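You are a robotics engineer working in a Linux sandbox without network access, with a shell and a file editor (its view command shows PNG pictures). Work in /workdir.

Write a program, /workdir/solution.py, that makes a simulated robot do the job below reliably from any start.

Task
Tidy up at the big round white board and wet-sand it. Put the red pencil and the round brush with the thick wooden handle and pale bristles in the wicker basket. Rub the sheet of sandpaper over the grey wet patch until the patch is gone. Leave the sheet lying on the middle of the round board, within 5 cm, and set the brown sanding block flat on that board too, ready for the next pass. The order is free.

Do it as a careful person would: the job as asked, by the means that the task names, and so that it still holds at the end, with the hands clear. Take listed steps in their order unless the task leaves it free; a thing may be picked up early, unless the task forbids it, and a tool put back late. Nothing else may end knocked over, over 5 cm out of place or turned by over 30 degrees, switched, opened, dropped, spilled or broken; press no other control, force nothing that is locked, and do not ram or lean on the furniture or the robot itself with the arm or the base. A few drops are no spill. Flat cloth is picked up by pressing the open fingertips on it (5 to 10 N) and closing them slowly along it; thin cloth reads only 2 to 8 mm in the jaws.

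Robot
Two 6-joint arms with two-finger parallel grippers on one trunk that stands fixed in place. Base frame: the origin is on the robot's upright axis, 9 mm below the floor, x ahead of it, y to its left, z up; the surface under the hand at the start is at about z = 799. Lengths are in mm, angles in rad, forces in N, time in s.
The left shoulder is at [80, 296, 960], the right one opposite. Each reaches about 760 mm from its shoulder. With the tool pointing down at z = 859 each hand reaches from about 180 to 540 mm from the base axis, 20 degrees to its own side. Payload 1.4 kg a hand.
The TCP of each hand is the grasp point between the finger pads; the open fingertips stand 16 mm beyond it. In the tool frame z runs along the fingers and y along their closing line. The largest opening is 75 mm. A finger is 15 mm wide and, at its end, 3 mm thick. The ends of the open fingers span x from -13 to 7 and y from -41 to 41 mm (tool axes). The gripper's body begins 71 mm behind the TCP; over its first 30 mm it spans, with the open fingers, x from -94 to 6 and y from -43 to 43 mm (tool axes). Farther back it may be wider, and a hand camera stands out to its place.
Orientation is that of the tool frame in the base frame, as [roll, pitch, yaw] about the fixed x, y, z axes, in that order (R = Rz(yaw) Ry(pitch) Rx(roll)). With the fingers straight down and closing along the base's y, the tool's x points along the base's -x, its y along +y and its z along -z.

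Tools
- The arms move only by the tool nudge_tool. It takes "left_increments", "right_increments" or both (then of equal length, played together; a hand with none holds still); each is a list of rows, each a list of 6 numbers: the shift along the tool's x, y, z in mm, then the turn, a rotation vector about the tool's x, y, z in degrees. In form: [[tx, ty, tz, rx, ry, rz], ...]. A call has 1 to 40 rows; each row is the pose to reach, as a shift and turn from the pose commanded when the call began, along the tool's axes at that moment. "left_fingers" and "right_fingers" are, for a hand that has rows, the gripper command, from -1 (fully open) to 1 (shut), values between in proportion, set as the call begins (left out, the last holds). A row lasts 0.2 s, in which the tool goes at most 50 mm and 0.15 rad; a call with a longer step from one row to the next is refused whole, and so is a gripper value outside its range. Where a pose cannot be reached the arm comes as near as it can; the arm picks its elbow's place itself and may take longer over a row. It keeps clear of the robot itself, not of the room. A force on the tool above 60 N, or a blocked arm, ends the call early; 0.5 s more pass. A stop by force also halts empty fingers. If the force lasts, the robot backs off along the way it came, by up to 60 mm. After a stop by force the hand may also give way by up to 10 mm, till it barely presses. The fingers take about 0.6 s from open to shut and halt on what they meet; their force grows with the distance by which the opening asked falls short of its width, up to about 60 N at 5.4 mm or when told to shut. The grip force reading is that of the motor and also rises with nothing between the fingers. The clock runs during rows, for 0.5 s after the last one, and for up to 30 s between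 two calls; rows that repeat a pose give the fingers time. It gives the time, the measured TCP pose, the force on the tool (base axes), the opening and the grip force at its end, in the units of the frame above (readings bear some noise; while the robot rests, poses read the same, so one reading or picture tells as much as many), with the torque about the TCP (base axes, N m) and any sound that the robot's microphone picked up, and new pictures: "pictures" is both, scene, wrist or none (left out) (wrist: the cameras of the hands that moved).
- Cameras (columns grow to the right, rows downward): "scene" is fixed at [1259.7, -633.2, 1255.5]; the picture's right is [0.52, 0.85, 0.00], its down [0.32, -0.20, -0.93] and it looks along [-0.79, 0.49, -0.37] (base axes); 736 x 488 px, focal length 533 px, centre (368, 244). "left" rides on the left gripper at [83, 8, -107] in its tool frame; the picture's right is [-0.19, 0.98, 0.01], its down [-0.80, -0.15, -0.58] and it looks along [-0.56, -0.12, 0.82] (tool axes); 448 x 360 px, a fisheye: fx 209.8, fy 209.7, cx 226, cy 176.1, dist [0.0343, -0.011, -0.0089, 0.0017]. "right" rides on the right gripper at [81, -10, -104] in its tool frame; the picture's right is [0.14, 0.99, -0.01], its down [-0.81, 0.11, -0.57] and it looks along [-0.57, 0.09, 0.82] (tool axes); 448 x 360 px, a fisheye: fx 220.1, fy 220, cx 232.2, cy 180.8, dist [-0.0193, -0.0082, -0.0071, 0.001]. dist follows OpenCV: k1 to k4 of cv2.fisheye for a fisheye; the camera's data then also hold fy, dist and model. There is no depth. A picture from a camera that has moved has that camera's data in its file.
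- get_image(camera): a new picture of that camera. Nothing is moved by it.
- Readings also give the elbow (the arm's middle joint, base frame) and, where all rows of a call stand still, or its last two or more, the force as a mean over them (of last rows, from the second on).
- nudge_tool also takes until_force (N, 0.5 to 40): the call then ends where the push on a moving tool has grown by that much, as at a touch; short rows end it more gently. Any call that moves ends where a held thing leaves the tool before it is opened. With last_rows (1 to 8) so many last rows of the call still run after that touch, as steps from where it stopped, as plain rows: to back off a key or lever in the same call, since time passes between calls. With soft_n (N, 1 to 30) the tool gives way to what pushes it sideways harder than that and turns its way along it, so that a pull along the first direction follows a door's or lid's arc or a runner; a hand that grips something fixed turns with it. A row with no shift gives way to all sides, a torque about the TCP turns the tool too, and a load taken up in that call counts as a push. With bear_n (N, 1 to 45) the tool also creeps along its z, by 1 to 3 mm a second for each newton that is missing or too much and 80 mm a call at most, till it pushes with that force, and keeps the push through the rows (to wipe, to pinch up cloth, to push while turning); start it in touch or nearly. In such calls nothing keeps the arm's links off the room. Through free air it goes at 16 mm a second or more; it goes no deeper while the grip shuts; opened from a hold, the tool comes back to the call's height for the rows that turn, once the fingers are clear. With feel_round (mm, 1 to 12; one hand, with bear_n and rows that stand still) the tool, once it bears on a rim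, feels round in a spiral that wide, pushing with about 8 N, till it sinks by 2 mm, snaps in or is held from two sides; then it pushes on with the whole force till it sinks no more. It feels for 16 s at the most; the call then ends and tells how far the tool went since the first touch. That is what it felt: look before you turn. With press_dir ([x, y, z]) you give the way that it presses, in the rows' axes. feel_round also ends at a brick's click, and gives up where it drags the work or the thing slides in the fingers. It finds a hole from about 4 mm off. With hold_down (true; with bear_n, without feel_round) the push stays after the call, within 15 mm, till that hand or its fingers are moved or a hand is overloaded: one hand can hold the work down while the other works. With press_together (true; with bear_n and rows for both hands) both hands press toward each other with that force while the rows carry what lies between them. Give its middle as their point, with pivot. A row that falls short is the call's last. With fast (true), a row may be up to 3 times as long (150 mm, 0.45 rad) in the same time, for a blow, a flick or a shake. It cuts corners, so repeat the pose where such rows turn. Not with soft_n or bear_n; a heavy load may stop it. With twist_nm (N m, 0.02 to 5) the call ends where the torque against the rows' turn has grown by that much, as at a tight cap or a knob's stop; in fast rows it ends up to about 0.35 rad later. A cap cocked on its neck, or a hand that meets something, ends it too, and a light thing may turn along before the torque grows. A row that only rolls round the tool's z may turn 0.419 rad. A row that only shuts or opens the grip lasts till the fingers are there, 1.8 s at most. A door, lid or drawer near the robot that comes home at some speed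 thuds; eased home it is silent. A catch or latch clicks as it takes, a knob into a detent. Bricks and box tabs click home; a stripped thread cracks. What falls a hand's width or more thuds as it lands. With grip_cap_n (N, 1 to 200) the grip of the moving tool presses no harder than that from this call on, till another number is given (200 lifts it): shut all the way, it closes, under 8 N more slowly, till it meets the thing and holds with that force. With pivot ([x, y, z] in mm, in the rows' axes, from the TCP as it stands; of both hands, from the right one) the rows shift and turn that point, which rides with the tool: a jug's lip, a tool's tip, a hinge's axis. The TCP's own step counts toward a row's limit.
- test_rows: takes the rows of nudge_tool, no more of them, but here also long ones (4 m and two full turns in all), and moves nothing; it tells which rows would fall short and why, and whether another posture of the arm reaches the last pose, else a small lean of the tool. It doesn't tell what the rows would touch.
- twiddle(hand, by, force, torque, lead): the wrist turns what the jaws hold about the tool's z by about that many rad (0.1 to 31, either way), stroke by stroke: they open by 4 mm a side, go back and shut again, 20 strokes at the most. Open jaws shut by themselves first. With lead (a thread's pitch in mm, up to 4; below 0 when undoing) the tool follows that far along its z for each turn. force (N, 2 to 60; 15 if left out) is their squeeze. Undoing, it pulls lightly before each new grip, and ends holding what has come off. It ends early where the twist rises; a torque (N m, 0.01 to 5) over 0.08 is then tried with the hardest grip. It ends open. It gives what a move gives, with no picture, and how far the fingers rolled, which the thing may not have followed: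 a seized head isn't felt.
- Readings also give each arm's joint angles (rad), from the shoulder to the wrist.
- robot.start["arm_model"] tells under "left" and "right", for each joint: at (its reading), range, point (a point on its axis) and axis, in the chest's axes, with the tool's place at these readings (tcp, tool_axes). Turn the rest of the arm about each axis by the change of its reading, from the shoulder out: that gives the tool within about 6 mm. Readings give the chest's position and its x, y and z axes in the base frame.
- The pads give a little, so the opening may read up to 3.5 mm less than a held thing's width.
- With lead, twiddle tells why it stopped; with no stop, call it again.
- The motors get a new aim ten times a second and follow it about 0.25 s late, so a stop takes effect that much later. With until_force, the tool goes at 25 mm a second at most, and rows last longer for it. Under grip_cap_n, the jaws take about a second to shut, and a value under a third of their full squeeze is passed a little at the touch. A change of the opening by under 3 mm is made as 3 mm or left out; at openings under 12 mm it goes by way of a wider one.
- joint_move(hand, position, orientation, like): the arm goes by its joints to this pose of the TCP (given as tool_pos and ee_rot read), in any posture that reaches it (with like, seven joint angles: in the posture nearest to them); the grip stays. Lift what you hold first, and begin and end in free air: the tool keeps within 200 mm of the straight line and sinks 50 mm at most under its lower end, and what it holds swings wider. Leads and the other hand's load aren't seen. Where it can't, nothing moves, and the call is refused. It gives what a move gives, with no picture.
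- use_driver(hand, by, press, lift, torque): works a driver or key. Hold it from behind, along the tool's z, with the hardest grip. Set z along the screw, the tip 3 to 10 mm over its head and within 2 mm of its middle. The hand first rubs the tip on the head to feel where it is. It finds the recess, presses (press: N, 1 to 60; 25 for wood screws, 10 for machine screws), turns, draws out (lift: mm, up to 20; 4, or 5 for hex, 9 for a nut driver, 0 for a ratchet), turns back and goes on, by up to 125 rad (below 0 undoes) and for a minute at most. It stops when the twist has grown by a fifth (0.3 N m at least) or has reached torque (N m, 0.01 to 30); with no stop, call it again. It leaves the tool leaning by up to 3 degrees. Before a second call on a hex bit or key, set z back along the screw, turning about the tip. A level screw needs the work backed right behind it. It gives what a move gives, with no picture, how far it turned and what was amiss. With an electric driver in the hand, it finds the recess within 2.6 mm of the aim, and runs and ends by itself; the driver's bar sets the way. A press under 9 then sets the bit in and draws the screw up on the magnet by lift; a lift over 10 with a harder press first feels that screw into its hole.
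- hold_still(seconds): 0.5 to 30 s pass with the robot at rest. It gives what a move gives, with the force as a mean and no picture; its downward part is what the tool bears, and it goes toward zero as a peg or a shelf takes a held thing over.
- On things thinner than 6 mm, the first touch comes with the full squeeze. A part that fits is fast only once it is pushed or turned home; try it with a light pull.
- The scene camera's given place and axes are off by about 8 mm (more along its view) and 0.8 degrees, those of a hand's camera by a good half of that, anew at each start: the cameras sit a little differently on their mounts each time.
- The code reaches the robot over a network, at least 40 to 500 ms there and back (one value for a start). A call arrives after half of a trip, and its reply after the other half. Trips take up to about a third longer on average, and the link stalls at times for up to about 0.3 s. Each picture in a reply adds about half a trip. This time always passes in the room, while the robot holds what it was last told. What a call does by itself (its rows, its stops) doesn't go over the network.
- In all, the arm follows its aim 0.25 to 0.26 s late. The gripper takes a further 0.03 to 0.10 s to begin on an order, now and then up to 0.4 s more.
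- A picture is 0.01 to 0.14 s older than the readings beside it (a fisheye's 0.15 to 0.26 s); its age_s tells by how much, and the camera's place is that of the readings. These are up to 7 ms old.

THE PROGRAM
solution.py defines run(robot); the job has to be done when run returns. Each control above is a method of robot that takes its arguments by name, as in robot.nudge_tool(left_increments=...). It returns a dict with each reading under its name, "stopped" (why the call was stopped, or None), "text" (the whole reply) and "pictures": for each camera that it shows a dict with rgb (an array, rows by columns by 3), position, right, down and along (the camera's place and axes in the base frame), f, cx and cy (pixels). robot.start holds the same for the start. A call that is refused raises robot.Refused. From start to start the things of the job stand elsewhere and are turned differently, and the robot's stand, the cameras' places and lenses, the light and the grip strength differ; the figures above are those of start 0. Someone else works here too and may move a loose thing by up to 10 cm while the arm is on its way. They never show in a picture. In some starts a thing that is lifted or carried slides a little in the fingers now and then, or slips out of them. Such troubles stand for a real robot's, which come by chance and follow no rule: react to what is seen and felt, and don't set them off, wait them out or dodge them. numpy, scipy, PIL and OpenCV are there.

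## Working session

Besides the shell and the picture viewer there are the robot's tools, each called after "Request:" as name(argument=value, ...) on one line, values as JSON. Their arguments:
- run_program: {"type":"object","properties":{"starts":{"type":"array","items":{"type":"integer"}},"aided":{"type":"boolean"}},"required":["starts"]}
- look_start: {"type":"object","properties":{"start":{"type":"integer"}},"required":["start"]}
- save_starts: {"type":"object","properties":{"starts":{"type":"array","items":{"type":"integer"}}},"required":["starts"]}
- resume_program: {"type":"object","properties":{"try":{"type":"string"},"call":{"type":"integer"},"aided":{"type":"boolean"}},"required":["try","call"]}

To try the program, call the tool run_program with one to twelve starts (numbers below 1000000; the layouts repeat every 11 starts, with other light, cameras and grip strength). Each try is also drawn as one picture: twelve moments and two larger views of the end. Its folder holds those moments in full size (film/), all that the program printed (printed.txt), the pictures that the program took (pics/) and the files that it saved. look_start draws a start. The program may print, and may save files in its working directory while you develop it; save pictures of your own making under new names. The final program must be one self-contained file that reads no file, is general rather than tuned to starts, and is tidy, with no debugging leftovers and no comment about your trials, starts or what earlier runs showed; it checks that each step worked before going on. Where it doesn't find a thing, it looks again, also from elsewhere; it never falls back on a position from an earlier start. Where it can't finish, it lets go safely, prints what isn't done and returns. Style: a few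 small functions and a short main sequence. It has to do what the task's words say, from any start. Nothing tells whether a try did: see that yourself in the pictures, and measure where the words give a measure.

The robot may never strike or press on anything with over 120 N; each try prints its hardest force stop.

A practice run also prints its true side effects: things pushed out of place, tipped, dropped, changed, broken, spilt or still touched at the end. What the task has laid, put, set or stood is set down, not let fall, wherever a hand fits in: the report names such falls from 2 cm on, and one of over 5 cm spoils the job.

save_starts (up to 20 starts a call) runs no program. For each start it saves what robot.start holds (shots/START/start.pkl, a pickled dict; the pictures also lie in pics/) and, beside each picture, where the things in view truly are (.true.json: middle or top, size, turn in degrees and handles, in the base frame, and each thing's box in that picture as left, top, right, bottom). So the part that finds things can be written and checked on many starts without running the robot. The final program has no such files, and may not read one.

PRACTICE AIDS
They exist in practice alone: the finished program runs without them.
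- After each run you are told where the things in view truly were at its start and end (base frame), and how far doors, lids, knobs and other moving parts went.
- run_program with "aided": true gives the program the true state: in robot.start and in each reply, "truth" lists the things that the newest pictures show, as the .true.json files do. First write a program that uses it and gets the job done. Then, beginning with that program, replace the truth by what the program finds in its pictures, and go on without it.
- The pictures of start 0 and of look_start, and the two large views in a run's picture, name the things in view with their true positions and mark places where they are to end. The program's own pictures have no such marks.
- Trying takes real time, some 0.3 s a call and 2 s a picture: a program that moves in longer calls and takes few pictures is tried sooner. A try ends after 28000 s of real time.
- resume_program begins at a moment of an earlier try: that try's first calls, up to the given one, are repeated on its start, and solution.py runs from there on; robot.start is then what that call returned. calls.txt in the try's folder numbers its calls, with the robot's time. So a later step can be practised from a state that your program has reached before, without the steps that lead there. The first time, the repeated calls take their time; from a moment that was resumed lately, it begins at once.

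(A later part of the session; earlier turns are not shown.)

```bash
cd /workdir && cat src/a_arm.py src/b_view.py
```

```text
"""Tidy up at the round board and wet-sand it.

The hand cameras do all the finding; the fingertips and the board's rim calibrate them.
Lengths are in mm, angles in rad and forces in N. A pose is a position and a rotation matrix.
"""
from collections import namedtuple
from contextlib import suppress

import cv2
import numpy as np
from scipy import ndimage
from scipy.optimize import least_squares
from scipy.spatial.transform import Rotation

UP = np.array([0.0, 0.0, 1.0])
TABLE_GUESS = 799.0
BOARD_RADIUS, BOARD_HEIGHT = 228.5, 25.0
BASKET_WALL = np.array([[78.0, 5.0], [135.0, 88.0]])  # radius and height of its foot and rim
BASKET_RADIUS, BASKET_FLOOR = 143.0, 14.0
STOWED = ("pencil", "brush")  # what goes in the basket

# The things to carry. holds: where they may be gripped, from the middle along the length; tips:
# height of the fingertips over the support; gap: opening before the grip; jaws: openings that
# mean "held"; roll: largest lean of the hand about the length, in degrees.
Item = namedtuple("Item", "length width height holds tips gap jaws roll")
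ITEMS = {
    "pencil": Item(172, 8, 8, holds=(-20, 0, 20), tips=0, gap=36, jaws=(3, 12), roll=0),
    "brush": Item(178, 38, 38, holds=(-45, -14, 28), tips=0, gap=64, jaws=(17, 45), roll=40),
    "block": Item(110, 62, 30, holds=(-20, 0, 20), tips=6, gap=75, jaws=(52, 69), roll=10),
}


class Trouble(Exception):
    """A step did not work."""


# ---------------------------------------------------------------- arms

UPPER_ARM, FOREARM, FOREARM_KINK, WRIST = 264.0, 252.3, 0.2401, 73.9
WRIST_TO_TCP = np.array([44.0, 0.0, 166.4])
JOINT_LOW = np.array([-2.5, -1.5, 0.52, -1.52, -1.5, -2.04])
JOINT_HIGH = np.array([2.5, 2.0, 3.0, 1.52, 1.5, 2.04])
STIFFNESS = np.array([80.0, 80.0, 80.0, 10.0, 10.0, 10.0]) * 1000  # N mm / rad
FINGERTIPS = np.array([[5.6, -39.0, 16.0], [5.6, 39.0, 16.0]])  # the corners that a camera sees


def turn(axes, *angles):
    angles = np.stack(np.broadcast_arrays(*angles), -1)
    matrices = Rotation.from_euler(axes, angles.reshape(-1, len(axes))).as_matrix()
    return matrices.reshape(angles.shape[:-1] + (3, 3))


def heading(yaw):
    return np.stack([np.cos(yaw), np.sin(yaw), np.zeros_like(yaw)], -1)


def apart(a, b):
    """Level distance."""
    return np.linalg.norm((a - b)[..., :2], axis=-1)


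def downward(yaw, pitch=0.0, roll=0.0):
    """Fingers down, closing across yaw, their tips pitched toward it, then rolled about it."""
    return turn("ZXY", yaw, roll, np.pi - pitch)


def forward(base, q):
    q = np.moveaxis(q, -1, 0)
    slopes = q[1], q[1] + q[2] - FOREARM_KINK, q[1] + q[2] + q[3]
    links = list(zip((UPPER_ARM, FOREARM, WRIST), slopes))
    out = 20 + sum(length * np.sin(slope) for length, slope in links)
    up = sum(length * np.cos(slope) for length, slope in links)
    R = turn("Z", q[0]) @ turn("YXZ", slopes[2], q[4], q[5])
    return base + heading(q[0]) * out[..., None] + UP * up[..., None] + R @ WRIST_TO_TCP, R


def inverse(base, p, R):
    x, y, z = np.moveaxis(p - R @ WRIST_TO_TCP - base, -1, 0)
    swing = np.arctan2(y, x)
    M = turn("Z", -swing) @ R
    slope = np.arctan2(M[..., 0, 2], M[..., 2, 2]) % (2 * np.pi)
    out, up = np.hypot(x, y) - 20 - WRIST * np.sin(slope), z - WRIST * np.cos(slope)
    cosine = (out ** 2 + up ** 2 - UPPER_ARM ** 2 - FOREARM ** 2) / (2 * UPPER_ARM * FOREARM)
    bend = np.arccos(np.clip(cosine, -1, 1))
    shoulder = np.arctan2(out, up) - np.arctan2(np.sin(bend), UPPER_ARM / FOREARM + np.cos(bend))
    elbow = bend + FOREARM_KINK
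    return np.stack([swing, shoulder, elbow, slope - shoulder - elbow,
                     -np.arcsin(M[..., 1, 2]), np.arctan2(M[..., 1, 0], M[..., 1, 1])], -1)


def leeway(q):
    return np.minimum(q - JOINT_LOW, JOINT_HIGH - q).min(-1)


class Arm:
    """One arm. Its true joint angles are taken to be the read ones plus self.offset."""

    def __init__(self, robot, side):
        self.robot, self.side, self.reply = robot, side, robot.start
        x, y, _ = robot.start["arm_model"][side]["point"][0]
        self.base = np.array([x, y, 0.0]) + robot.start["chest position"]
        self.command = self.read()
        self.offset = self.usual_offset = np.zeros(6)
        self.lens_shift = np.zeros(3)
        self.white = np.full(3, 220.0)
        self.load = None

    def read(self):
        R = turn("xyz", *self.reply[self.side + "_ee_rot"])
        return inverse(self.base, np.array(self.reply[self.side + "_tool_pos"]), R)

    def pose(self):
        return forward(self.base, self.read() + self.offset)

    def opening(self):
        return self.reply[self.side + "_width"]

    def bearing(self, p):
        return np.arctan2(p[1] - self.base[1], p[0] - self.base[0])

    def exact(self, p, R):
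        return inverse(self.base, p, R) - self.offset

    def joints(self, p, R, margin=0.0):
        """Angles for a pose; the fingers lean outward as far as is needed to reach it."""
        bearing = self.bearing(p)
        q = self.exact(p, turn("ZYZ", bearing, -np.arange(0, 1.2, 0.01), -bearing) @ R)
        within = leeway(q * [1, 1, 1, 1, 1, 0]) > margin
        if not within.any():
            raise Trouble("out of reach")
        return q[within.argmax()]

    def pushing(self, q, force):
        """The command with which the soft joints, standing at q, exert this force."""
        levers = (forward(self.base, q + 1e-4 * np.eye(6))[0] - forward(self.base, q)[0]) / 1e-4
        return q + levers @ force / STIFFNESS

    def follow(self, path, pace=35.0, gap=None, rest=0):
        """Pass through these joint angles at pace mm a row at the most, then rest some rows."""
        rows = [self.command]
        for q in np.clip(path, JOINT_LOW, JOINT_HIGH):
            p, R = forward(self.base, np.linspace(rows[-1], q, 9))
            shift = np.linalg.norm(np.diff(p, axis=0), axis=1).max()
            angle = Rotation.from_matrix(R[1:] @ R[:-1].transpose(0, 2, 1)).magnitude().max()
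            count = int(8 * max(shift / pace, angle / 0.12)) + 1
            rows += list(np.linspace(rows[-1], q, count + 1)[1:])
        rows = rows[1:] + rows[-1:] * rest
        for first in range(0, len(rows), 40):
            self.send(np.array(rows[first:first + 40]), gap)

    def send(self, rows, gap=None, **order):
        (p0, R0), (p, R) = forward(self.base, self.command), forward(self.base, rows)
        steps = np.c_[(p - p0) @ R0, Rotation.from_matrix(R0.T @ R).as_rotvec(degrees=True)]
        order[self.side + "_increments"] = steps.tolist()
        if gap is not None:
            order[self.side + "_fingers"] = float(np.clip(1 - gap / 37.5, -1, 1))
        try:
            self.reply = self.robot.nudge_tool(**order)
        except self.robot.Refused as refusal:
            raise Trouble(f"a move was refused: {refusal}") from refusal
        self.command = rows[-1]
        if self.reply["stopped"] or "out of reach" in self.reply["text"]:
            self.command = self.read()
            raise Trouble(self.reply["stopped"] or "the arm fell short")

    def snap(self):
        self.send(self.command[None], pictures="wrist")
        return View(self, self.reply["pictures"][self.side])

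    def grip(self, gap):
        self.follow([self.command], gap=gap, rest=4)

    def sink(self, p, R, way=UP, give=5.0):
        """Go on down toward p in small steps, steering onto the line that leaves p this way, till
        the hand is there, or stands still and trails its command by give mm more than in free
        air. Tells how far over p it is."""
        aim = forward(self.base, self.command + self.offset)[0]
        here, free_lag, stalls = self.pose()[0], 8.0, []
        for _ in range(40):
            if not stalls:
                aim += np.clip(0.4 * (p + way * (here - p)[2] - here), -4, 4)
            aim -= 5 * (UP if stalls else way)
            self.follow([self.joints(aim, R)])
            before, here = here, self.pose()[0]
            drop, lag = before[2] - here[2], here[2] - aim[2]
            if drop > 3.5:
                free_lag = np.clip(lag, 8, 14)
            stalls = stalls + [drop] if lag > free_lag + 1 else []
            stands = len(stalls) > 1 and sum(stalls[-2:]) < 2 and lag > free_lag + give
            if stands or lag > 28 or here[2] < p[2] + 2:
                break
        return here[2] - p[2]

    def settle(self, p, R, within=2.0):
        """Go to a pose nearby and steer out the level error that the joints' friction leaves."""
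        aim = p.copy()
        for _ in range(4):
            self.follow([self.joints(aim, R)], pace=15)
            if apart(p, self.pose()[0]) < within:
                break
            aim[:2] += np.clip(0.8 * (p - self.pose()[0])[:2], -8, 8)


# ---------------------------------------------------------------- hand cameras

class View:
    """A picture of a hand camera, with the means to go between its pixels and the room."""

    def __init__(self, arm, picture):
        self.base, self.q, self.opening = arm.base, arm.read(), arm.opening()
        self.rgb = picture["rgb"].astype(np.float32)
        self.focal = np.array([picture["f"], picture["fy"]])
        self.middle = np.array([picture["cx"], picture["cy"]])
        self.bulge = np.r_[picture["dist"][::-1], 1.0]
        p, R = forward(self.base, self.q)
        self.lens = (picture["position"] - p) @ R
        self.mount = R.T @ np.array([picture["right"], picture["down"], picture["along"]]).T
        self.shift_lens(arm.lens_shift)
        self.place(arm.offset)

    def shift_lens(self, shift):
        self.lens = self.lens + shift
        self.clear = self.unhidden()

    def place(self, offset):
        self.p, self.R = forward(self.base, self.q + offset)
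        self.eye = self.p + self.R @ self.lens

    def tool_pixels(self, points):
        ray = (points - self.lens) @ self.mount
        across = np.hypot(ray[..., 0], ray[..., 1]) + 1e-9
        angle = np.minimum(np.arctan2(across, ray[..., 2]), 1.4)
        scale = angle * np.polyval(self.bulge, angle ** 2) / across
        return ray[..., :2] * scale[..., None] * self.focal + self.middle

    def pixels(self, points):
        return self.tool_pixels((points - self.p) @ self.R)

    def unhidden(self):
        """1 where the picture shows the room, 0 on the hand and outside the lens's circle."""
        rows, columns = np.indices(self.rgb.shape[:2])
        rim = np.hypot(columns - self.middle[0], rows - self.middle[1])
        clear = (rim < 0.48 * self.rgb.shape[1]).astype(np.uint8)
        finger = np.array([[7, 0, 16], [7, 3, 16], [-13, 0, 16], [7, 0, -60], [7, 28, -50],
                           [7, 28, -62], [-92, 0, -55], [-92, 15, -55]]) + [0, self.opening / 2, 0]
        body = np.array([[x, y, z] for x in (-94, 6) for y in (-50, 0, 50) for z in (-58, -150)])
        for part in (finger, finger * [1, -1, 1], body):
            cv2.fillConvexPoly(clear, cv2.convexHull(self.tool_pixels(part).astype(np.int32)), 0)
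        return cv2.erode(clear, np.ones((7, 7), np.uint8), borderValue=0).astype(np.float32)


def sample(image, pixels):
    pixels = pixels.astype(np.float32)
    return cv2.remap(image, pixels[..., 0], pixels[..., 1], cv2.INTER_LINEAR)


def blur(image, sigma):
    return cv2.GaussianBlur(image, (0, 0), sigma)


def level_grid(centre, half, cell):
    """Points of a level square; x grows along its rows and y down its columns."""
    x, y = np.meshgrid(*[np.arange(-(half // cell), half // cell + 1) * cell] * 2)
    return centre + np.stack([x, y, np.zeros_like(x)], -1)


def lens_error(views):
    """How far the lens sits from its given place, by where the open fingertips show."""
    view, brightest = views[0], blur(np.max([v.rgb.max(2) for v in views], 0), 0.8)
    seen = []
    for tip in FINGERTIPS:
        points = level_grid(tip, 16, 0.5)
        shade = sample(brightest, view.tool_pixels(points))
        blobs, _ = ndimage.label(shade < np.percentile(shade, [1, 70]).mean())
        finger = points[blobs == blobs.flat[shade.argmin()]]
        seen.append(finger[np.argsort(-finger[:, 0])[:12]].mean(0))
    scale = apart(*FINGERTIPS) / apart(*seen)
    error = FINGERTIPS.mean(0) + scale * (view.lens - np.mean(seen, 0)) - view.lens
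    return error if np.linalg.norm(error) < 22 else np.zeros(3)


def paleness(view):
    return blur(np.log(view.rgb[..., 1] + view.rgb[..., 2] + 16), 0.8)


def board_white(view, board, otherwise):
    """The board's colour in this picture."""
    points = level_grid(board, BOARD_RADIUS, 10)
    at = view.pixels(points)
    shown = (sample(view.clear, at) > 0.9) & (apart(points, board) < BOARD_RADIUS - 15)
    return np.percentile(sample(view.rgb, at)[shown], 70, axis=0) if shown.sum() > 60 else otherwise


def board_guesses(views):
    """The middles of the discs that stand out palest from what is round them, best first."""
    points = level_grid(views[0].base * [1, 1, 0] + UP * (TABLE_GUESS + BOARD_HEIGHT), 1100, 8)
    radius = apart(level_grid(UP, 310, 8), UP) - BOARD_RADIUS
    pixels = [view.pixels(points) for view in views]
    weights = [sample(view.clear, at) for view, at in zip(views, pixels)]
    total = sum(w * sample(paleness(v), at) for v, at, w in zip(views, pixels, weights))
    seen, means, cover = (sum(weights) > 0.5).astype(np.float32), [], 1.0
    mosaic = np.exp(3 * total / np.maximum(sum(weights), 0.5)) * seen
    for band in (radius < -20, (radius > 20) & (radius < 80)):
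        kernel = band / band.sum()
        share = cv2.filter2D(seen, -1, kernel)
        means.append(cv2.filter2D(mosaic, -1, kernel) / np.maximum(share, 0.01))
        cover = np.minimum(cover, share)
    score = (means[0] - means[1]) * (cover > 0.5) * (apart(points, views[0].base) < 800)
    for _ in range(4):
        guess = points.reshape(-1, 3)[score.argmax()]
        score[apart(points, guess) < 60] = 0
        yield guess


def rim_marks(view, board, reach):
    """Points of the board's rim, their outward normals in the picture, and the pixels within
    reach along these at which the picture darkens most."""
    out = heading(np.linspace(0, 2 * np.pi, 120, endpoint=False))
    points = board + BOARD_RADIUS * out
    at = view.pixels(points)
    normal = (view.pixels(points + np.cross(UP, out)) - at) @ [[0, 1], [-1, 0]]
    normal /= np.linalg.norm(normal, axis=1, keepdims=True) + 1e-9
    line = at[:, None] + normal[:, None] * np.arange(-reach - 1, reach + 1.1, 0.25)[:, None]
    shade = sample(paleness(view), line)
    fall = (shade[:, :-8] - shade[:, 8:]) * sample(view.clear, line)[:, 4:-4]
    fall *= np.exp(2 * (shade[:, :-8] - shade.max(1, keepdims=True)))
    good = (fall.max(1) > 0.06) & (sample(view.clear, at[None])[0] > 0.9)
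    return points[good], normal[good], line[np.arange(len(line)), fall.argmax(1) + 4][good]


def fit_rim(views, board, offset, doubt, reaches):
    """The joint offsets and the board's middle with which the rim lands where the views show it.
    doubt: how far off each joint, the TCP and the board may be."""
    base, q = views[0].base, np.array([view.q for view in views])
    tcp = forward(base, q + offset)[0]

    def misfit(change):
        errors = []
        for view, (points, normal, edge) in zip(views, marks):
            view.place(offset + change[:6])
            error = ((view.pixels(points - found + board + change[6:]) - edge) * normal).sum(1)
            errors.append(0.7 * np.arctan(error * 4 / reach))
        drift = (forward(base, q + offset + change[:6])[0] - tcp).ravel()
        return np.concatenate([*errors, change[:6] / doubt[0], drift / doubt[1],
                               change[6:] / doubt[2]])

    change = np.zeros(9)
    for reach in reaches:
        found = board + change[6:]
        for view in views:
            view.place(offset + change[:6])
        marks = [rim_marks(view, found, reach) for view in views]
        change = least_squares(misfit, change, x_scale=[0.01] * 6 + [3] * 3, max_nfev=12).x
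    for view in views:
        view.place(offset + change[:6])
    return offset + change[:6], board + change[6:]


def find_board(views):
    """The middle of the board's top: the first guess that leads to a rim seen in the views."""
    for guess in board_guesses(views):
        board, hits = fit_rim(views, guess, np.zeros(6), (0.04, 10, 100), (30, 20, 12, 8, 5))[1], 0
        for view in views:
            points, _, edge = rim_marks(view, board, 8)
            hits += (apart(view.pixels(points), edge) < 1.2).sum()
        if hits > 110:
            return board
    raise Trouble("the board was not found")
```

```bash
cd /workdir && cat src/c_find.py src/d_plan.py
```

```text
# ---------------------------------------------------------------- finding things

Spot = namedtuple("Spot", "p yaw")
Disc = namedtuple("Disc", "p radius")

# Lowest and highest hue (degrees), strength and lightness, against the board's white.
RED = [5, 0.33, -2.4], [50, 2.0, -0.45]
WOOD = [38, 0.34, -1.5], [68, 1.1, -0.42]
STEEL = [-180, 0.0, -1.2], [180, 0.24, 0.2]
BRISTLE = [56, 0.23, -1.2], [86, 0.55, -0.1]
CORK = [56, 0.35, -0.85], [74, 0.72, -0.22]
PAPER = [55, 0.18, -1.1], [85, 0.55, -0.08]
WICKER = [25, 0.18, -2.6], [68, 1.0, -0.9]

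# How each thing looks from above. level: height of its outline over the support; middle: height
# of its middle; inset: how far from the outline colours are compared; least: the poorest fit
# that counts; outline: one half of it, as runs of a colour along corners (length, width).
Look = namedtuple("Look", "level middle inset least outline")
HALF_CIRCLE = heading(np.linspace(np.pi, 0, 41))[:, :2]
LOOKS = {
    "basket": Look(92, 45, 5, 0.45, [(WICKER, BASKET_RADIUS * HALF_CIRCLE)]),
    "pencil": Look(4, 4, 4, 0.42, [(RED, [(-66, 4), (0, 4)]), (RED, [(0, 4), (66, 4)])]),
    "brush": Look(19, 19, 6, 0.42, [(WOOD, [(-89, 0), (-84, 10), (-66, 16), (-45, 16)]),
                                    (WOOD, [(-45, 16), (-12, 12), (6, 16)]),
                                    (STEEL, [(11, 19), (37, 19)]),
                                    (BRISTLE, [(44, 19), (86, 18), (89, 0)])]),
    "block": Look(30, 15, 4, 0.40, [(CORK, [(-55, 0), (-55, 31), (0, 31)]),
                                    (CORK, [(0, 31), (55, 31), (55, 0)])]),
    "sheet": Look(0, 0, 5, 0.45, [(PAPER, [(-70, 0), (-70, 57), (0, 57)]),
                                  (PAPER, [(0, 57), (70, 57), (70, 0)])]),
}
CELL = 2.0


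def top_view(bench, views, points, fill=1):
    """Redness, yellowness and lightness at a grid of points; NaN where no view shows them.
    The basket is left out, unless the grid is about it. Bright gaps under fill cells are closed."""
    total, weights, basket = 0, 0, bench.spots.get("basket")
    for view in views:
        clear, at, rays = view.clear.copy(), view.pixels(points), view.eye - points
        if basket and apart(points.mean((0, 1)), basket.p) > 1:
            foot, around = basket.p - UP * LOOKS["basket"].middle, heading(np.linspace(0, 6.3, 40))
            wall = np.vstack([foot + around * r * 1.14 + UP * (z + 8) for r, z in BASKET_WALL])
            cv2.fillConvexPoly(clear, cv2.convexHull(view.pixels(wall).astype(np.int32)), 0)
        weight = sample(clear, at) * (rays[..., 2] / np.linalg.norm(rays, axis=-1)) ** 12
        total = total + weight[..., None] * sample(view.rgb / view.white, at)
        weights = weights + weight
    mosaic = blur(total, 0.6) / (blur(weights, 0.6)[..., None] + 1e-12)
    red, green, blue = np.log(ndimage.grey_opening(mosaic, (fill, fill, 1)) + 0.02).T
    colours = np.array([red - green, (red + green) / 2 - blue, green], np.float32).T
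    return np.where(weights[..., None] > 1e-7, colours, np.float32(np.nan))


def likeness(colours, bounds):
    """From 0 to 1: how nearly the colours lie within these bounds."""
    redness, yellowness, lightness = np.moveaxis(colours, -1, 0)
    strength = np.hypot(redness, yellowness)
    shades = np.dstack([np.degrees(np.arctan2(yellowness, redness)), strength, lightness])
    amiss = (shades - np.clip(shades, *bounds)) * [1, 1, 0.5]
    amiss[..., 0] = np.radians(amiss[..., 0]) * strength
    return (1 / (1 + (amiss ** 2).sum(-1) / 0.04 ** 2)).astype(np.float32)


def probes(corners, inset):
    """Points just inside and just outside a run of an outline, as complex numbers."""
    corners, pairs = np.array(corners) @ [1, 1j], []
    for a, b in zip(corners, corners[1:]):
        count = max(round(abs(b - a) / (2 * inset)), 1)
        for share in (np.arange(count) + 0.5) / count:
            pairs.append(a + (b - a) * (share + np.array([-1j, 1j]) * inset / abs(b - a)))
    return np.array(pairs, np.complex64).T


def contrast(name, step):
    """How much a step in colour speaks for the thing's edge."""
    if name == "pencil":
        return np.maximum(step[..., 0], 0)
    return np.sqrt(step ** 2 @ np.array([1, 1, 0.25], np.float32))


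def fit(name, colours, runs, poses, unseen):
    """From 0 to 1: how well all runs show at each pose (x, y from the grid's middle, yaw).
    unseen: what a hidden part counts at each pose."""
    x, y, yaw, unseen = np.c_[poses, unseen].astype(np.float32).T[..., None]
    turned, product = np.exp(1j * yaw), 1
    for alike, pairs in runs:
        at = (pairs[:, None] * turned + (x + 1j * y)) * np.float32(1 / CELL)
        inner, outer = np.stack([at.real, at.imag], -1) + len(colours) // 2
        edge = contrast(name, sample(colours, inner) - sample(colours, outer))
        sharpness = np.where(np.isnan(edge), unseen, edge / (edge + 0.12))
        product = product * (np.fmin(sample(alike, inner), 1) * sharpness).mean(1)
    return product ** (1 / len(runs))


def search(bench, views, name, centre, reach, expected_yaw=None):
    """Where the thing lies within reach of centre, or None. Hidden parts have the benefit of the
    doubt under the basket's rim and, if the thing is expected at centre, there."""
    look, runs = LOOKS[name], []
    points = level_grid(centre, reach + 150, CELL)
    points[..., 2] = bench.support(points, name) + look.level
    colours = top_view(bench, views, points, fill=9 if name == "basket" else 1)
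    for bounds, corners in look.outline:
        alike, pairs = likeness(colours, bounds), probes(corners, look.inset)
        runs += [(alike, pairs), (alike, pairs.conj())]
    step = np.array([5, 5, np.radians(7.5)])
    places = level_grid(0 * UP, reach, step[0])
    near_colour = ndimage.maximum_filter(np.nan_to_num(runs[0][0]), 15)
    hopeful = sample(near_colour, places / CELL + len(colours) // 2) > 0.5
    places = places[hopeful & (apart(places, 0) < reach) | (apart(places, 0) < 30)]
    yaws = np.arange({"basket": 1, "brush": 48}.get(name, 24)) * step[2]
    poses = (places + yaws[:, None, None] * UP).reshape(-1, 3)
    for _ in range(5):
        stray, unseen = apart(poses, 0) / 12, np.full(len(poses), 0.15)
        if name in ITEMS and "basket" in bench.spots:
            unseen[apart(centre + poses, bench.spots["basket"].p) < 200] = 0.33
        if expected_yaw is not None:
            stray = np.hypot(apart(poses, 0), 60 * np.sin(poses[:, 2] - expected_yaw))
            unseen += (0.45 - unseen) * np.exp(-(stray / 30) ** 4)
        fits = np.concatenate([fit(name, colours, runs, poses[i:i + 4000], unseen[i:i + 4000])
                               for i in range(0, len(poses), 4000)])
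        rank = fits * (1 - 0.003 * np.clip(stray, 10, 50))
        best, step = poses[np.argsort(-rank)[:120]], step / 2
        poses = (best[:, None] + np.c_[(*choices(*[[-1, 0, 1]] * 3),)] * step).reshape(-1, 3)
    p, yaw = centre + best[0] * [1, 1, 0], best[0, 2]
    p[2] = bench.support(p, name) + look.middle
    if name == "brush":  # seen aslant, the colours on its round back seem shifted along it
        slants = [(view.eye - p) / (view.eye - p)[2] for view in views]
        p += 13 * heading(yaw) * (min(slants, key=np.linalg.norm) @ heading(yaw))
    return Spot(p, yaw) if fits.max() > look.least else None


def find_bottle(bench, views):
    """The tall blue-green bottle, which the hands have to keep clear of."""
    score = 1
    for height in (15, 115):
        points = level_grid(bench.board + UP * (height - BOARD_HEIGHT), 900, 5)
        score = score * (top_view(bench, views, points)[..., 0] < -0.25)
    score = blur(score.astype(np.float32), 4)
    return Spot(points.reshape(-1, 3)[score.argmax()], 0.0) if score.max() > 0.2 else None


def wet_marks(bench, view, points, closely):
    """At which points the view shows the board, and at which it shows it wet: darker and bluer
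    than round about or, where it looks closely, with any grey speck."""
    colours = top_view(bench, [view], points)
    shown = ~np.isnan(colours[..., 0])
    redness, yellowness, lightness = cv2.split(blur(np.nan_to_num(colours), 1.0))
    bare = shown & (redness + yellowness < 0.16) & (lightness > -0.9)
    bare = ndimage.minimum_filter(bare & (apart(points, bench.board) < BOARD_RADIUS - 10), 11)
    darker = ndimage.black_tophat(lightness, 90) > 0.15
    bluer = ndimage.black_tophat(redness.clip(max=0.02), 90) > 0.05
    specks = ndimage.black_tophat(lightness, 24) > 0.055
    pools = ndimage.binary_opening(bare & darker & bluer, np.ones((7, 7)))
    return shown, pools | ndimage.binary_opening(bare & closely & specks)


def find_patch(bench, views):
    """A disc round the largest wet mark on the board and those near it, or None if it is clean."""
    points, zone = level_grid(bench.board, BOARD_RADIUS + 40, 1), bench.wet_zone
    closely = apart(points, bench.board + zone.p) < zone.radius if zone else False
    shown, wet = np.any([wet_marks(bench, view, points, closely) for view in views], 0)
    if zone and shown[closely].mean() < 0.75:
        raise Trouble("the place of the patch is not in view")
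    blobs, count = ndimage.label(wet)
    if not count:
        return None
    middle = points[blobs == np.bincount(blobs[wet]).argmax()].mean(0)
    marks = points[wet][apart(points[wet], middle) < 40 + apart(points[wet], middle).min()]
    (x, y), radius = cv2.minEnclosingCircle(marks[:, :2].astype(np.float32))
    return Disc(np.array([x, y, bench.board[2]]), radius)


# ---------------------------------------------------------------- planning

# way: the line along which the hand comes and goes, per mm of height; item: how the fingers take
# hold; draw: None, or the shift by which they only draw the thing along.
Grasp = namedtuple("Grasp", "cost p R pitch way item draw")
Load = namedtuple("Load", "name grasp centre")  # centre: the held thing's, in the tool frame
CRAMPED = 9  # the cost of a grasp from which on it may pay to draw the thing elsewhere first


def hand_balls(gap):
    """Balls (x, y, z, radius in the tool frame) that cover the hand but for its fingertips."""
    finger = np.array([[-3, 3, -15, 9], [-3, 8, -35, 10], [-3, 13, -56, 12], [-45, 13, -56, 12],
                       [-31, 2, -9, 8], [-49, 6, -26, 8], [-68, 10, -43, 9], [-87, 15, -61, 9]])
    finger = finger + [0, gap / 2, 0, 0]
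    half = np.r_[finger, [[-8, 29, -85, 16], [-44, 29, -85, 16], [-80, 29, -85, 16]]]
    camera_and_wrist = [[90, 0, -114, 27], [35, 0, -120, 10], [-44, 0, -125, 34], [-44, 0, -170, 58]]
    return np.r_[half, half * [1, -1, 1, 1], camera_and_wrist]


def load_balls(load):
    item = ITEMS[load.name]
    spread = np.linspace(-1, 1, 7)[:, None] * (item.length - item.width) / 2
    axis = downward(0.0, load.grasp.pitch)[0]
    return np.c_[load.centre + spread * axis, np.full(7, item.width / 2)]


def footprint(name):
    """Points over the thing's length and width, as balls of no size."""
    along, across = choices(np.linspace(-0.5, 0.5, 7), [-0.5, 0, 0.5])
    return np.c_[along * ITEMS[name].length, across * ITEMS[name].width, np.zeros((len(along), 2))]


def to_segment(points, a, b):
    share = np.clip((points - a) @ (b - a) / ((b - a) @ (b - a)), 0, 1)
    return np.linalg.norm(points - a - share[..., None] * (b - a), axis=-1)


def clearance(bench, p, R, balls, but=None):
    """For each pose, the least gap between the balls and the known things."""
    points = p[..., None, :] + balls[:, :3] @ np.swapaxes(R, -1, -2)
    height = points[..., 2] - bench.table()

    def to_cylinder(centre, radius, top):
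        return np.maximum(apart(points, centre) - radius, height - top)

    gaps = [height, to_cylinder(bench.board, BOARD_RADIUS, BOARD_HEIGHT)]
    for name, spot in bench.spots.items():
        if name == "basket":
            gaps.append(to_segment(np.stack([apart(points, spot.p), height], -1), *BASKET_WALL) - 8)
        elif name == "bottle":
            gaps.append(to_cylinder(spot.p, 45, 190))
        elif name in ITEMS and name != but:
            half = heading(spot.yaw) * (ITEMS[name].length - ITEMS[name].width) / 2
            gaps.append(to_segment(points, spot.p - half, spot.p + half) - ITEMS[name].width / 2)
    return (np.min(gaps, 0) - balls[:, 3]).min(-1)


def awkwardness(bench, arm, path, R, name, gap):
    """Cost of poses at the end of a path: lean, nearness to other things and to the joints' ends."""
    room = clearance(bench, np.array(path), R, hand_balls(gap), but=name).min(0)
    spare = leeway(arm.exact(path[-1], R))
    faults = [np.arccos(np.clip(-R[..., 2, 2], -1, 1)) / 0.35, (18 - room) / 8, (4 - room) / 2,
              (0.3 - spare) / 0.15]
    return np.where((spare > 0.08) & (room > -15), (np.maximum(faults, 0) ** 2).sum(0), np.inf)


def choices(*ranges):
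    return [values.ravel() for values in np.meshgrid(*ranges, indexing="ij")]


def plan_release(bench, arm, name, pitch, centre):
    """Cost and hand pose for setting down a thing held at this pitch, with its middle at centre
    in the tool frame: the block on a free part of the board, the others in the basket."""
    yaws = np.radians(np.arange(0, 360, 15))
    if name == "block":
        yaw, around, out = choices(yaws, yaws, [135, 150, 165])
        R = downward(yaw, pitch)
        goal = bench.board + heading(around) * out[:, None] + UP * ITEMS[name].height / 2
        room = block_room(bench, goal, yaw)
        cost = np.where(room > 5, (np.maximum(35 - room, 0) / 10) ** 2, np.inf)
    else:
        yaw, roll, short = choices(yaws, np.radians(np.arange(-40, 41, 10)), [0, 15, 30])
        R = downward(yaw, pitch, roll)
        basket = bench.spot("basket").p
        back = np.clip(bench.first["basket"] - basket, -8, 8)  # a load nudges the light basket
        goal = basket + back - heading(arm.bearing(basket)) * short[:, None]
        goal[:, 2] = bench.table() + 24 + ITEMS[name].height / 2
        cost = (short / 20) ** 2
    p = goal - R @ centre
    cost = cost + awkwardness(bench, arm, [p], R, name, ITEMS[name].gap - 10)
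    return cost.min(), p[cost.argmin()], R[cost.argmin()]


def block_room(bench, goal, yaw):
    """How far the block, lying there, keeps from the board's rim, its middle and other things."""
    outline = goal[..., None, :] + footprint("block")[:, :3] @ turn("Z", -yaw)
    from_middle = apart(outline, bench.board)
    room = np.minimum(BOARD_RADIUS - from_middle, from_middle - 85)
    for name, radius in (("sheet", 90), ("patch", 120), ("pencil", 90), ("brush", 90)):
        if name in bench.spots:
            room = np.minimum(room, apart(outline, bench.spots[name].p) - radius)
    if bench.wet_zone:
        room = np.minimum(room, apart(outline - bench.board, bench.wet_zone.p) - 40)
    return room.min(-1)


def best_holds(bench, arm, name, item, spot, like=None):
    """The handiest holds on the thing at this spot, best first; turned nearly as like, if given."""
    flip, pitch, roll, slide = choices([0, np.pi], np.radians(np.arange(-20, 41, 5)),
                                       np.radians(np.arange(-item.roll, item.roll + 1, 5)),
                                       item.holds)
    R = downward(spot.yaw + flip, pitch, roll)
    aside = heading(spot.yaw + flip - np.pi / 2) * np.tan(roll)[:, None]
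    hold, way = spot.p + heading(spot.yaw) * slide[:, None], UP + aside
    tips = np.c_[(*choices([-10, 7], np.array([-0.5, 0.5]) * np.mean(item.jaws), [16]),)]
    lowest = (R[:, 2] @ tips.T).min(1)
    p = hold + R[..., 2] * ((item.tips - item.height / 2 - lowest) / R[:, 2, 2])[:, None]
    cost = awkwardness(bench, arm, [p + 110 * way, p + 45 * way, p], R, name, item.gap)
    cost += (slide / 22) ** 2 + (np.degrees(roll) / (item.roll + 1)) ** 2
    if item.gap > item.width:
        fingers = hold + np.multiply.outer([-1, 1], R[..., 1]) * (item.gap / 2 + 8)
        on_the_board = bench.support(fingers, name).max(0) > spot.p[2]
        cost += 12 * on_the_board + (overhang(bench, item, spot.p + 45 * aside, spot.yaw) / 6) ** 2
    if like is not None:
        cost += (Rotation.from_matrix(like.T @ R).magnitude() / 0.15).clip(0, 2) ** 2
    return [Grasp(cost[i], p[i], R[i], pitch[i], way[i], item, None) for i in np.argsort(cost)[:40]]


def overhang(bench, item, p, yaw):
    """How far the basket's rim stands out over a thing that lies there."""
    if "basket" not in bench.spots:
        return 0
    half = heading(yaw) * (item.length - item.width) / 2
    gap = to_segment((bench.spots["basket"].p - p) * [1, 1, 0], -half, half) - item.width / 2
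    return np.maximum(BASKET_RADIUS - gap, 0)


def plan_draw(bench, arm, name, like):
    """Holds on the thing's back, each with a free place nearby to draw it to."""
    item, (p, yaw) = ITEMS[name], bench.spot(name)
    on_top = item._replace(tips=item.height - 6, gap=18, jaws=18, roll=20)
    hold = best_holds(bench, arm, name, on_top, Spot(p, yaw), like)[0]
    for length, bearing in zip(*choices([40, 70], np.radians(np.arange(0, 360, 20)))):
        there = p + length * heading(bearing)
        outward = apart(there, bench.middle()) - apart(p, bench.middle())
        if clearance(bench, there, turn("Z", yaw), footprint(name), but=name) > 3:
            then = best_holds(bench, arm, name, item, Spot(there, yaw))[0]
            yield hold._replace(cost=CRAMPED + hold.cost + then.cost + outward / 40, draw=there - p)


def plan_grasp(bench, arm, name, like=None):
    """The handiest grasp from which the thing can also be set down or, where it lies cramped, a
    hold by which to draw it into the open."""
    spot, plans = bench.spot(name), []
    for hold in best_holds(bench, arm, name, ITEMS[name], spot, like):
        if all(plan.cost > hold.cost for plan in plans):
            release = plan_release(bench, arm, name, hold.pitch, (spot.p - hold.p) @ hold.R)
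            plans.append(hold._replace(cost=hold.cost + release[0]))
    if all(plan.cost > CRAMPED for plan in plans):
        plans += plan_draw(bench, arm, name, like)
    return min(plans, key=lambda plan: plan.cost)


def travel(bench, arm, p, R, gap=None, pace=35.0):
    """Go to a pose in the air, rising on the way as far as is needed to pass over things."""
    here, attitude = forward(arm.base, arm.command + arm.offset)
    tips = [[-3, side * arm.opening() / 2, 8, 10] for side in (-1, 1)]
    balls = np.r_[hand_balls(max(arm.opening(), gap or 0)), tips]
    if arm.load:
        balls = np.r_[balls, load_balls(arm.load)]
    for level in np.arange(min(here[2], p[2]), max(here[2], p[2], bench.table() + 220) + 15, 15):
        ends = [arm.joints(np.r_[at[:2], max(at[2], level)], turned)
                for at, turned in ((here, attitude), (p, R))]
        if clearance(bench, *forward(arm.base, np.linspace(*ends, 30) + arm.offset), balls).min() > 25:
            break
    arm.follow([*ends, arm.joints(p, R)], pace, gap, rest=1)
```

```bash
cd /workdir && cat src/e_steps.py src/z_dev.py
```

```text
# ---------------------------------------------------------------- looking round

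class Bench:
    """The two arms and what is known of the things before them."""

    def __init__(self, robot):
        self.right, self.left = self.arms = Arm(robot, "right"), Arm(robot, "left")
        self.board = None  # the middle of its top
        self.first = {}  # where each thing was first seen
        self.wet_zone = None  # where the patch was first seen, from the board's middle
        self.spots, self.done, self.surveys, self.rubs = {}, set(), 0, 0

    def table(self):
        return self.board[2] - BOARD_HEIGHT

    def middle(self):
        """The middle of the work place, between the board and the basket."""
        return (self.board + self.spots["basket"].p) / 2 if "basket" in self.spots else self.board

    def support(self, points, name):
        """Height of what the thing would rest on at these points."""
        if name == "basket":
            return self.table()
        in_basket = "basket" in self.spots and apart(points, self.spots["basket"].p) < 100
        on_board = apart(points, self.board) < BOARD_RADIUS
        return self.table() + BOARD_HEIGHT * on_board + BASKET_FLOOR * in_basket

    def spot(self, name):
        if name not in self.spots:
            raise Trouble(f"the {name} was not found")
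        return self.spots[name]

    def note(self, name, spot):
        self.spots.pop(name, None)
        if spot:
            self.spots[name] = spot
            self.first.setdefault(name, spot.p)

    def tick(self, name, is_done):
        self.done = self.done | {name} if is_done else self.done - {name}


def aloft(arm, bearing, out, pitch):
    """Joint angles that hold the hand high over everything on the table."""
    p = arm.base * [1, 1, 0] + heading(bearing) * out + UP * (TABLE_GUESS + 250)
    return arm.joints(p, downward(bearing, pitch))


def rise(arm, height=TABLE_GUESS + 230):
    """Lift the hand straight up, drawing it in where the arm is too short for that."""
    p, R = forward(arm.base, arm.command + arm.offset)
    if p[2] < height:
        inward = -heading(arm.bearing(p)) * (apart(p, arm.base) > 480) * 0.5
        lifts = np.linspace(0, height - p[2], 7)[1:]
        arm.follow([arm.joints(p + UP * lift + inward * max(lift - 60, 0), R) for lift in lifts])


def park(arm):
    resting = aloft(arm, np.sign(arm.base[1]) * 0.5, 260, 0.2)
    if abs(arm.command - resting).max() > 0.2:
        rise(arm)
        arm.follow([resting])


def sweep(arm, count):
    """Pictures from high up of all that the arm can reach; from other places for each count."""
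    stops = [(42, 370, 18), (15, 280, 10)]
    if arm.side == "right":
        stops = [(-50, 330, 14), (-15, 300, 10), (15, 250, 5), (25, 420, 24), (55, 280, 10)]
    change = [(0, 0, 0), (-14, 60, 8), (7, -30, -4)][count % 3]
    for inward, out, pitch in np.add(stops, change):
        bearing = -np.sign(arm.base[1]) * np.radians(inward)
        arm.follow([aloft(arm, bearing, out, np.radians(pitch))], gap=75)
        yield arm.snap()


def survey(bench):
    """Look over the table, calibrate both arms on the board and take stock of the things."""
    views = {}
    for arm, other in ((bench.left, bench.right), (bench.right, bench.left)):
        park(other)
        rise(arm)
        views[arm] = list(sweep(arm, bench.surveys))
        error = lens_error(views[arm])
        arm.lens_shift = arm.lens_shift + error
        for view in views[arm]:
            view.shift_lens(error)
    bench.surveys += 1
    bench.board = find_board(views[bench.right])
    for arm in bench.arms:
        arm.offset = arm.usual_offset = fit_rim(views[arm], bench.board, np.zeros(6),
                                                (0.04, 10, 0.1), (30, 20, 12, 8, 5))[0]
        for view in views[arm]:
            view.white = arm.white = board_white(view, bench.board, arm.white)
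    bench.first.setdefault("board", bench.board)
    take_stock(bench, views[bench.right] + views[bench.left])
    check_patch(bench, views[bench.right])


def take_stock(bench, views):
    """Find all things anew and see which chores are done."""
    bench.spots = {}
    bench.note("basket", search(bench, views, "basket", bench.board, 700))
    for name in ("sheet", *ITEMS):
        if name in STOWED and (name in bench.done or in_basket(bench, views, name)):
            bench.done.add(name)
        else:
            bench.note(name, search(bench, views, name, bench.middle(), 520))
    bench.note("bottle", find_bottle(bench, views))
    check_board(bench)


def in_basket(bench, views, name):
    return "basket" in bench.spots and bool(search(bench, views, name, bench.spots["basket"].p, 70))


def check_board(bench):
    sheet, block = bench.spots.get("sheet"), bench.spots.get("block")
    bench.tick("sheet", sheet and apart(sheet.p, bench.board) < 25)
    bench.tick("block", block and block_room(bench, block.p, block.yaw) > -5)


def check_patch(bench, views):
    """Note what is left of the patch. It counts as gone only if it was seen before."""
    patch = find_patch(bench, views)
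    if patch and patch.radius > 12 and not bench.wet_zone:
        bench.wet_zone = Disc(patch.p - bench.board, patch.radius + 12)
    bench.note("patch", bench.wet_zone and patch)
    bench.tick("patch", bench.wet_zone and not patch)


def look(bench, arm, board_may_slide=False):
    """A new picture, placed by the board's rim."""
    view = arm.snap()
    if board_may_slide:
        arm.offset, bench.board = fit_rim([view], bench.board, arm.usual_offset,
                                          (0.01, 3, [15, 15, 0.01]), (40, 24, 12, 6, 4))
    else:
        arm.offset, _ = fit_rim([view], bench.board, arm.usual_offset, (0.01, 3, 0.1), (12, 6, 4))
    view.white = arm.white = board_white(view, bench.board, arm.white)
    return view


def refind(bench, view, name):
    """Find the thing again near where it was. Tells how far it is from there."""
    before = bench.spot(name)
    bench.note(name, search(bench, [view], name, before.p, 140, before.yaw))
    return apart(before.p, bench.spot(name).p)


def look_down_on(bench, arm, p):
    """A picture of this place on the board from two hands' widths above it."""
    bearing = arm.bearing(p)
    out = np.clip(apart(p, arm.base) - 100, 200, 430)
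    over = np.r_[(arm.base + heading(bearing) * out)[:2], bench.board[2] + 150]
    travel(bench, arm, over, downward(bearing, 0.25))
    return look(bench, arm, board_may_slide=True)


# ---------------------------------------------------------------- carrying

def holding(arm):
    narrowest, widest = ITEMS[arm.load.name].jaws
    return narrowest < arm.opening() < widest


def home_in(bench, arm, name):
    """Come down over the thing, looking and planning anew, till it lies where the hand aims."""
    grasp, near = plan_grasp(bench, arm, name), False
    for _ in range(8):
        cost, p, R, _, way, item, _ = grasp
        if not np.isfinite(cost):
            raise Trouble(f"no way to grasp the {name}")
        if near:
            arm.follow([arm.joints(p + way * (item.height - item.tips + 22), R)], 15, item.gap)
        else:
            travel(bench, arm, p + way * 70 - R[:, 2] * 60, R, gap=ITEMS[name].gap)
        refind(bench, look(bench, arm), name)
        grasp = plan_grasp(bench, arm, name, like=R)
        along, across, _ = abs((grasp.p - p) @ R)
        turned = Rotation.from_matrix(R.T @ grasp.R).magnitude()
        same_hold = grasp.item == item and np.isfinite(grasp.cost)
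        if near and same_hold and along < 45 and across < 12 and turned < 0.2:
            return grasp
        near = along < 60 and across < 30 and turned < 0.4
    raise Trouble(f"could not line up with the {name}")


def draw_out(bench, arm, name, hold):
    """Set the fingertips on the thing's back and draw it along."""
    arm.settle(hold.p + hold.way * 22, hold.R, 3)
    if arm.sink(hold.p - hold.way * 15, hold.R, hold.way, give=3) > 35:
        raise Trouble(f"the fingers did not get on the {name}")
    drag(arm, [arm.pose()[0] + hold.draw], 3.0, hold.R)
    arm.follow([arm.joints(arm.pose()[0] + hold.way * 60, hold.R)], pace=12)
    p, yaw = bench.spot(name)
    bench.note(name, Spot(p + hold.draw, yaw))


def pick(bench, arm, name, grasp):
    _, p, R, _, way, item, _ = grasp
    lower_tip = abs(R[2, 1]) * (item.gap - np.mean(item.jaws)) / 2
    above = item.height - item.tips + lower_tip + 12
    arm.settle(p + way * above, R, (item.gap - item.width) / 6)
    below = 0 if item.tips else 20
    if arm.sink(p - way * below, R, way) - below > 23 - item.tips + lower_tip:
        raise Trouble(f"the fingers did not get down beside the {name}")
    arm.grip(0)
    here, attitude = arm.pose()
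    arm.load = Load(name, grasp, (bench.spots.pop(name).p - here) @ attitude * [1, 0, 1])
    if not holding(arm):
        let_go(arm)
        raise Trouble(f"the fingers missed the {name}")
    arm.follow([arm.joints(p + way * 45, R)], pace=12)
    if not holding(arm):
        raise Trouble(f"the {name} did not come up with the fingers")


def fetch(bench, arm, name):
    """Pick the thing up, after drawing it into the open if need be."""
    for _ in range(3):
        grasp = home_in(bench, arm, name)
        if grasp.draw is None:
            return pick(bench, arm, name, grasp)
        draw_out(bench, arm, name, grasp)
    raise Trouble(f"the {name} still lies cramped")


def deliver(bench, arm):
    """Carry the load over its place, look whether that is still the place, and set it down."""
    name, grasp, centre = arm.load
    guide, height = ("basket", 105) if name in STOWED else ("sheet", 50)
    for _ in range(4):
        cost, p, R = plan_release(bench, arm, name, grasp.pitch, centre)
        if not np.isfinite(cost):
            break
        travel(bench, arm, p + UP * height, R, pace=25)
        if guide not in bench.spots or refind(bench, look(bench, arm), guide) < 20:
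            return set_down(arm, p, R, height)
    raise Trouble(f"no place to set the {name} down")


def set_down(arm, p, R, height):
    """Lower the load from this height over p till it rests, and let go. Tells where it lies."""
    arm.follow([arm.joints(p + UP * lift, R) for lift in (height, 45, 25)], pace=12)
    arm.sink(p - UP * 35, R, give=7)
    if not holding(arm):
        raise Trouble(f"the {arm.load.name} slipped out of the fingers")
    spot = Spot(p + R @ arm.load.centre, np.arctan2(-R[0, 1], R[1, 1]))
    let_go(arm)
    return spot


def let_go(arm):
    arm.follow([arm.pushing(arm.read(), -UP)], pace=10)
    arm.grip(arm.opening() + 16)
    arm.load = None
    p, R = forward(arm.base, arm.command + arm.offset)
    arm.follow([arm.joints(p + UP * 40, R)], pace=10)
    rise(arm, p[2] + 120)


def clear_hands(bench):
    """Put back what is still held, and lift both hands."""
    for arm in bench.arms:
        if arm.load and holding(arm):
            grasp = arm.load.grasp
            travel(bench, arm, grasp.p + UP * 50, grasp.R, pace=25)
            set_down(arm, grasp.p, grasp.R, 50)
        arm.load = None
        rise(arm)


def carry(bench, name):
    """Bring a thing to its place with the handier arm, and see that it lies there."""
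    arm, other = sorted(bench.arms, key=lambda arm: plan_grasp(bench, arm, name).cost
                        + 3 * (arm is bench.left))
    park(other)
    fetch(bench, arm, name)
    spot, view = deliver(bench, arm), look(bench, arm)
    if name in STOWED:
        refind(bench, view, "basket")
        bench.tick(name, in_basket(bench, [view], name))
    else:
        bench.note(name, spot)
        refind(bench, view, name)
        check_board(bench)


# ---------------------------------------------------------------- sanding

LEAN = 0.22  # of the fingers, so that one edge of their tips bites on the sheet
FRICTION = 0.7  # of the sheet on the board
MOST_RUBS = 4  # more might wear through the paint


def press_on_sheet(bench, arm):
    """Set the shut fingertips on the middle of the sheet."""
    height = 130
    for _ in range(6):
        p = bench.spot("sheet").p
        R = forward(arm.base, arm.joints(p, downward(arm.bearing(p), LEAN), 0.15) + arm.offset)[1]
        if height < 0:
            arm.settle(p + UP * 32, R, 5)
            if arm.sink(p - UP * 10, R) > 45:
                break
            return
        travel(bench, arm, p + UP * height, R, gap=0)
        if refind(bench, look(bench, arm), "sheet") < 20:
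            height -= 80
    raise Trouble("the fingers did not get on the sheet")


def drag(arm, corners, press, R=None):
    """Slide the pressed fingertips along these corners, making up for the joints' give."""
    def pressing(p, way):
        q = arm.joints(p, downward(arm.bearing(p), LEAN), 0.12) if R is None else arm.joints(p, R)
        return arm.pushing(q, press * (FRICTION * way - UP))

    at, path = arm.pose()[0], []
    for corner in corners:
        to = np.r_[corner[:2], at[2]]
        way = (to - at) / max(apart(to, at), 1)
        path += [pressing(p, way) for p in np.linspace(at, to, int(apart(to, at) / 15) + 2)]
        at = to
    arm.follow(path + [pressing(at, 0)], pace=18)


def slide_sheet(bench, arm, legs):
    """Drag the sheet along these legs, each a list of corners, and look after each. Fingers that
    have slid on the sheet are set on it anew; if the board has come along, they press less."""
    board, centred = bench.board, False
    for corners in legs:
        if not centred:
            rise(arm, bench.board[2] + 70)
            press_on_sheet(bench, arm)
        press = np.interp(apart(bench.board, bench.first["board"]), [10, 28], [4.0, 2.5])
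        drag(arm, corners + bench.board - board, press)
        view, yaw = look(bench, arm, board_may_slide=True), bench.spot("sheet").yaw
        under_fingers = np.r_[view.p[:2], bench.board[2]]
        sheet = search(bench, [view], "sheet", under_fingers, 140, yaw)
        centred = sheet and apart(sheet.p, under_fingers) < 20
        bench.note("sheet", sheet or Spot(under_fingers, yaw))
    rise(arm, bench.board[2] + 70)


def straight(start, end):
    """Short legs from start to end."""
    return list(np.linspace(start, end, int(apart(start, end) / 55) + 2)[1:, None])


def strokes(patch, yaw):
    """Legs of close back-and-forth strokes over the patch, across yaw and then along it."""
    radius, corners = max(patch.radius + 14, 26), []
    for i, across in enumerate(np.arange(4 - radius, radius, 8)):
        half = np.sqrt(radius ** 2 - across ** 2) * (-1) ** i
        corners += [[-half, across, 0], [half, across, 0]]
    corners = patch.p + np.concatenate(corners @ turn("Z", [-yaw - np.pi / 2, -yaw]))
    return np.split(corners, range(8, len(corners), 8))


def work_sheet(bench, name):
    """Rub the sheet over what is left of the patch, if that is the chore, and leave it on the
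    board's middle; again and again till the chore is seen to be done."""
    arm = bench.right
    park(bench.left)
    for _ in range(3):
        at, legs = bench.spot("sheet").p, []
        if name == "patch":
            patch, bench.rubs = bench.spot("patch"), bench.rubs + 1
            if bench.rubs > MOST_RUBS:
                raise Trouble("the patch does not come off")
            at, legs = patch.p, straight(at, patch.p) + strokes(patch, arm.bearing(patch.p))
        slide_sheet(bench, arm, legs + straight(at, bench.board))
        view = look_down_on(bench, arm, bench.board + (bench.wet_zone.p / 2 if bench.wet_zone else 0))
        refind(bench, view, "sheet")
        check_board(bench)
        check_patch(bench, [view])
        if name in bench.done:
            return


# ---------------------------------------------------------------- the job

CHORES = {
    "pencil": (carry, "put the pencil in the basket"),
    "brush": (carry, "put the round brush in the basket"),
    "patch": (work_sheet, "sand the wet patch away"),
    "sheet": (work_sheet, "leave the sheet on the middle of the board"),
    "block": (carry, "set the sanding block on the board"),
}


def do_chores(bench, tries):
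    """Do the open chores that are still worth a try. Tells whether there were any."""
    before = sum(tries.values())
    for name, (chore, wording) in CHORES.items():
        if name not in bench.done and tries[name] < 4:
            tries[name] += 1
            bench.spot(name)
            chore(bench, name)
            if name not in bench.done:
                raise Trouble(f"not seen to be done: {wording}")
    return sum(tries.values()) > before


def run(robot):
    bench, tries = Bench(robot), dict.fromkeys(CHORES, 0)
    for _ in range(16):
        try:
            clear_hands(bench)
            survey(bench)
            if not do_chores(bench, tries):
                break
        except Trouble as trouble:
            print("Looking again:", trouble)
    else:
        with suppress(Trouble):
            clear_hands(bench)
    for name, (_, wording) in CHORES.items():
        print("Done:" if name in bench.done else "NOT done:", wording)


# ======== development hooks
import pickle, sys, time, traceback
np.set_printoptions(precision=1, suppress=True, linewidth=200)
_OUT = open('out.txt', 'w'); _LOG = []; _TR = {}; _B = []
def say(*a): print(*a, file=_OUT, flush=True)
def _who(n=2): return '/'.join(f.name for f in traceback.extract_stack()[:-n] if f.filename.endswith('solution.py') and f.name[0] != '_' and f.name not in ('run', 'follow', '<lambda>'))
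_send = Arm.send
def _send2(s, rows, gap=None, **o):
    try: _send(s, rows, gap, **o)
    finally:
        r = s.reply
        for t in r.get('truth', []) or []: _TR[t['name']] = dict(t, t=r['t'])
        p, R = forward(s.base, s.read()); c, C = forward(s.base, rows[-1])
        extra = [x for x in r['text'].split('\n') if not x.startswith(('left_', 'right_', 'chest', 't:')) and 'allow a turn' not in x and 'pic' not in x]
        say(' ', s.side[0], _who(), 't%.0f' % r['t'], s.pose()[0], 'e', p - c, 'F', r[s.side + '_contact_force'], 'w', s.opening(), extra or '')
Arm.send = _send2
_snap = Arm.snap
def _snap2(s):
    v = _snap(s); v.n = len(_LOG)
    _LOG.append(dict(reply=s.reply, side=s.side, tag=_who(), TR=dict(_TR), view=v, usual=s.usual_offset, spots={k: tuple(x) for k, x in _B[0].spots.items()}))
    return v
Arm.snap = _snap2
_init = Bench.__init__
def _init2(s, robot):
    _init(s, robot); _B.append(s)
    for t in robot.start.get('truth', []) or []: _TR[t['name']] = dict(t, t=0)
Bench.__init__ = _init2
def _wrap(name, show):
    f = globals()[name]
    def _g(*a, **k):
        try: r = f(*a, **k)
        except Trouble as e:
            say('#', name, 'TROUBLE', e); raise
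        say('#', name, show(r, *a)); return r
    globals()[name] = _g
_wrap('fit_rim', lambda r, v, b, o, *a: f'v{v[0].n} {np.degrees(r[0])} {r[1]} shift {v[0].p - forward(v[0].base, v[0].q + o)[0]}')
_fit = fit; _FM = [0]
def fit(*a):
    r = _fit(*a); _FM[0] = r.max(); return r
_wrap('search', lambda r, b, v, n, c, reach, *a: f'{n} v{v[0].n} reach {reach} fit {_FM[0]:.2f} ' + (f'{r.p} {np.degrees(r.yaw):.0f} from centre {(r.p - c)[:2]}' if r else 'NONE'))
_wrap('find_patch', lambda r, *a: r)
_wrap('find_bottle', lambda r, *a: r)
_bw = board_white
def board_white(v, b, o):
    v.board = b; return _bw(v, b, o)
_wrap('lens_error', lambda r, *a: r)
_wrap('find_board', lambda r, *a: r)
_wrap('home_in', lambda r, b, a, n: f'{n} {a.side} cost {r.cost:.1f} {r.p} zaxis {r.R[:, 2] * 57} pitch {r.pitch * 57.3:.0f} draw {r.draw}')
_run = run
def run(robot):
    t0 = time.process_time()
    try: _run(robot)
    except Exception as e: say(traceback.format_exc()); print('CRASH', repr(e))
    finally:
        for l in _LOG:
            v = l.pop('view'); l['pose'] = (v.p, v.R, v.lens); l['board'] = getattr(v, 'board', _B[0].board)
        say('# cpu', time.process_time() - t0)
        pickle.dump(dict(start={k: v for k, v in robot.start.items() if k != 'pictures'}, views=_LOG), open('log.pkl', 'wb'))
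```

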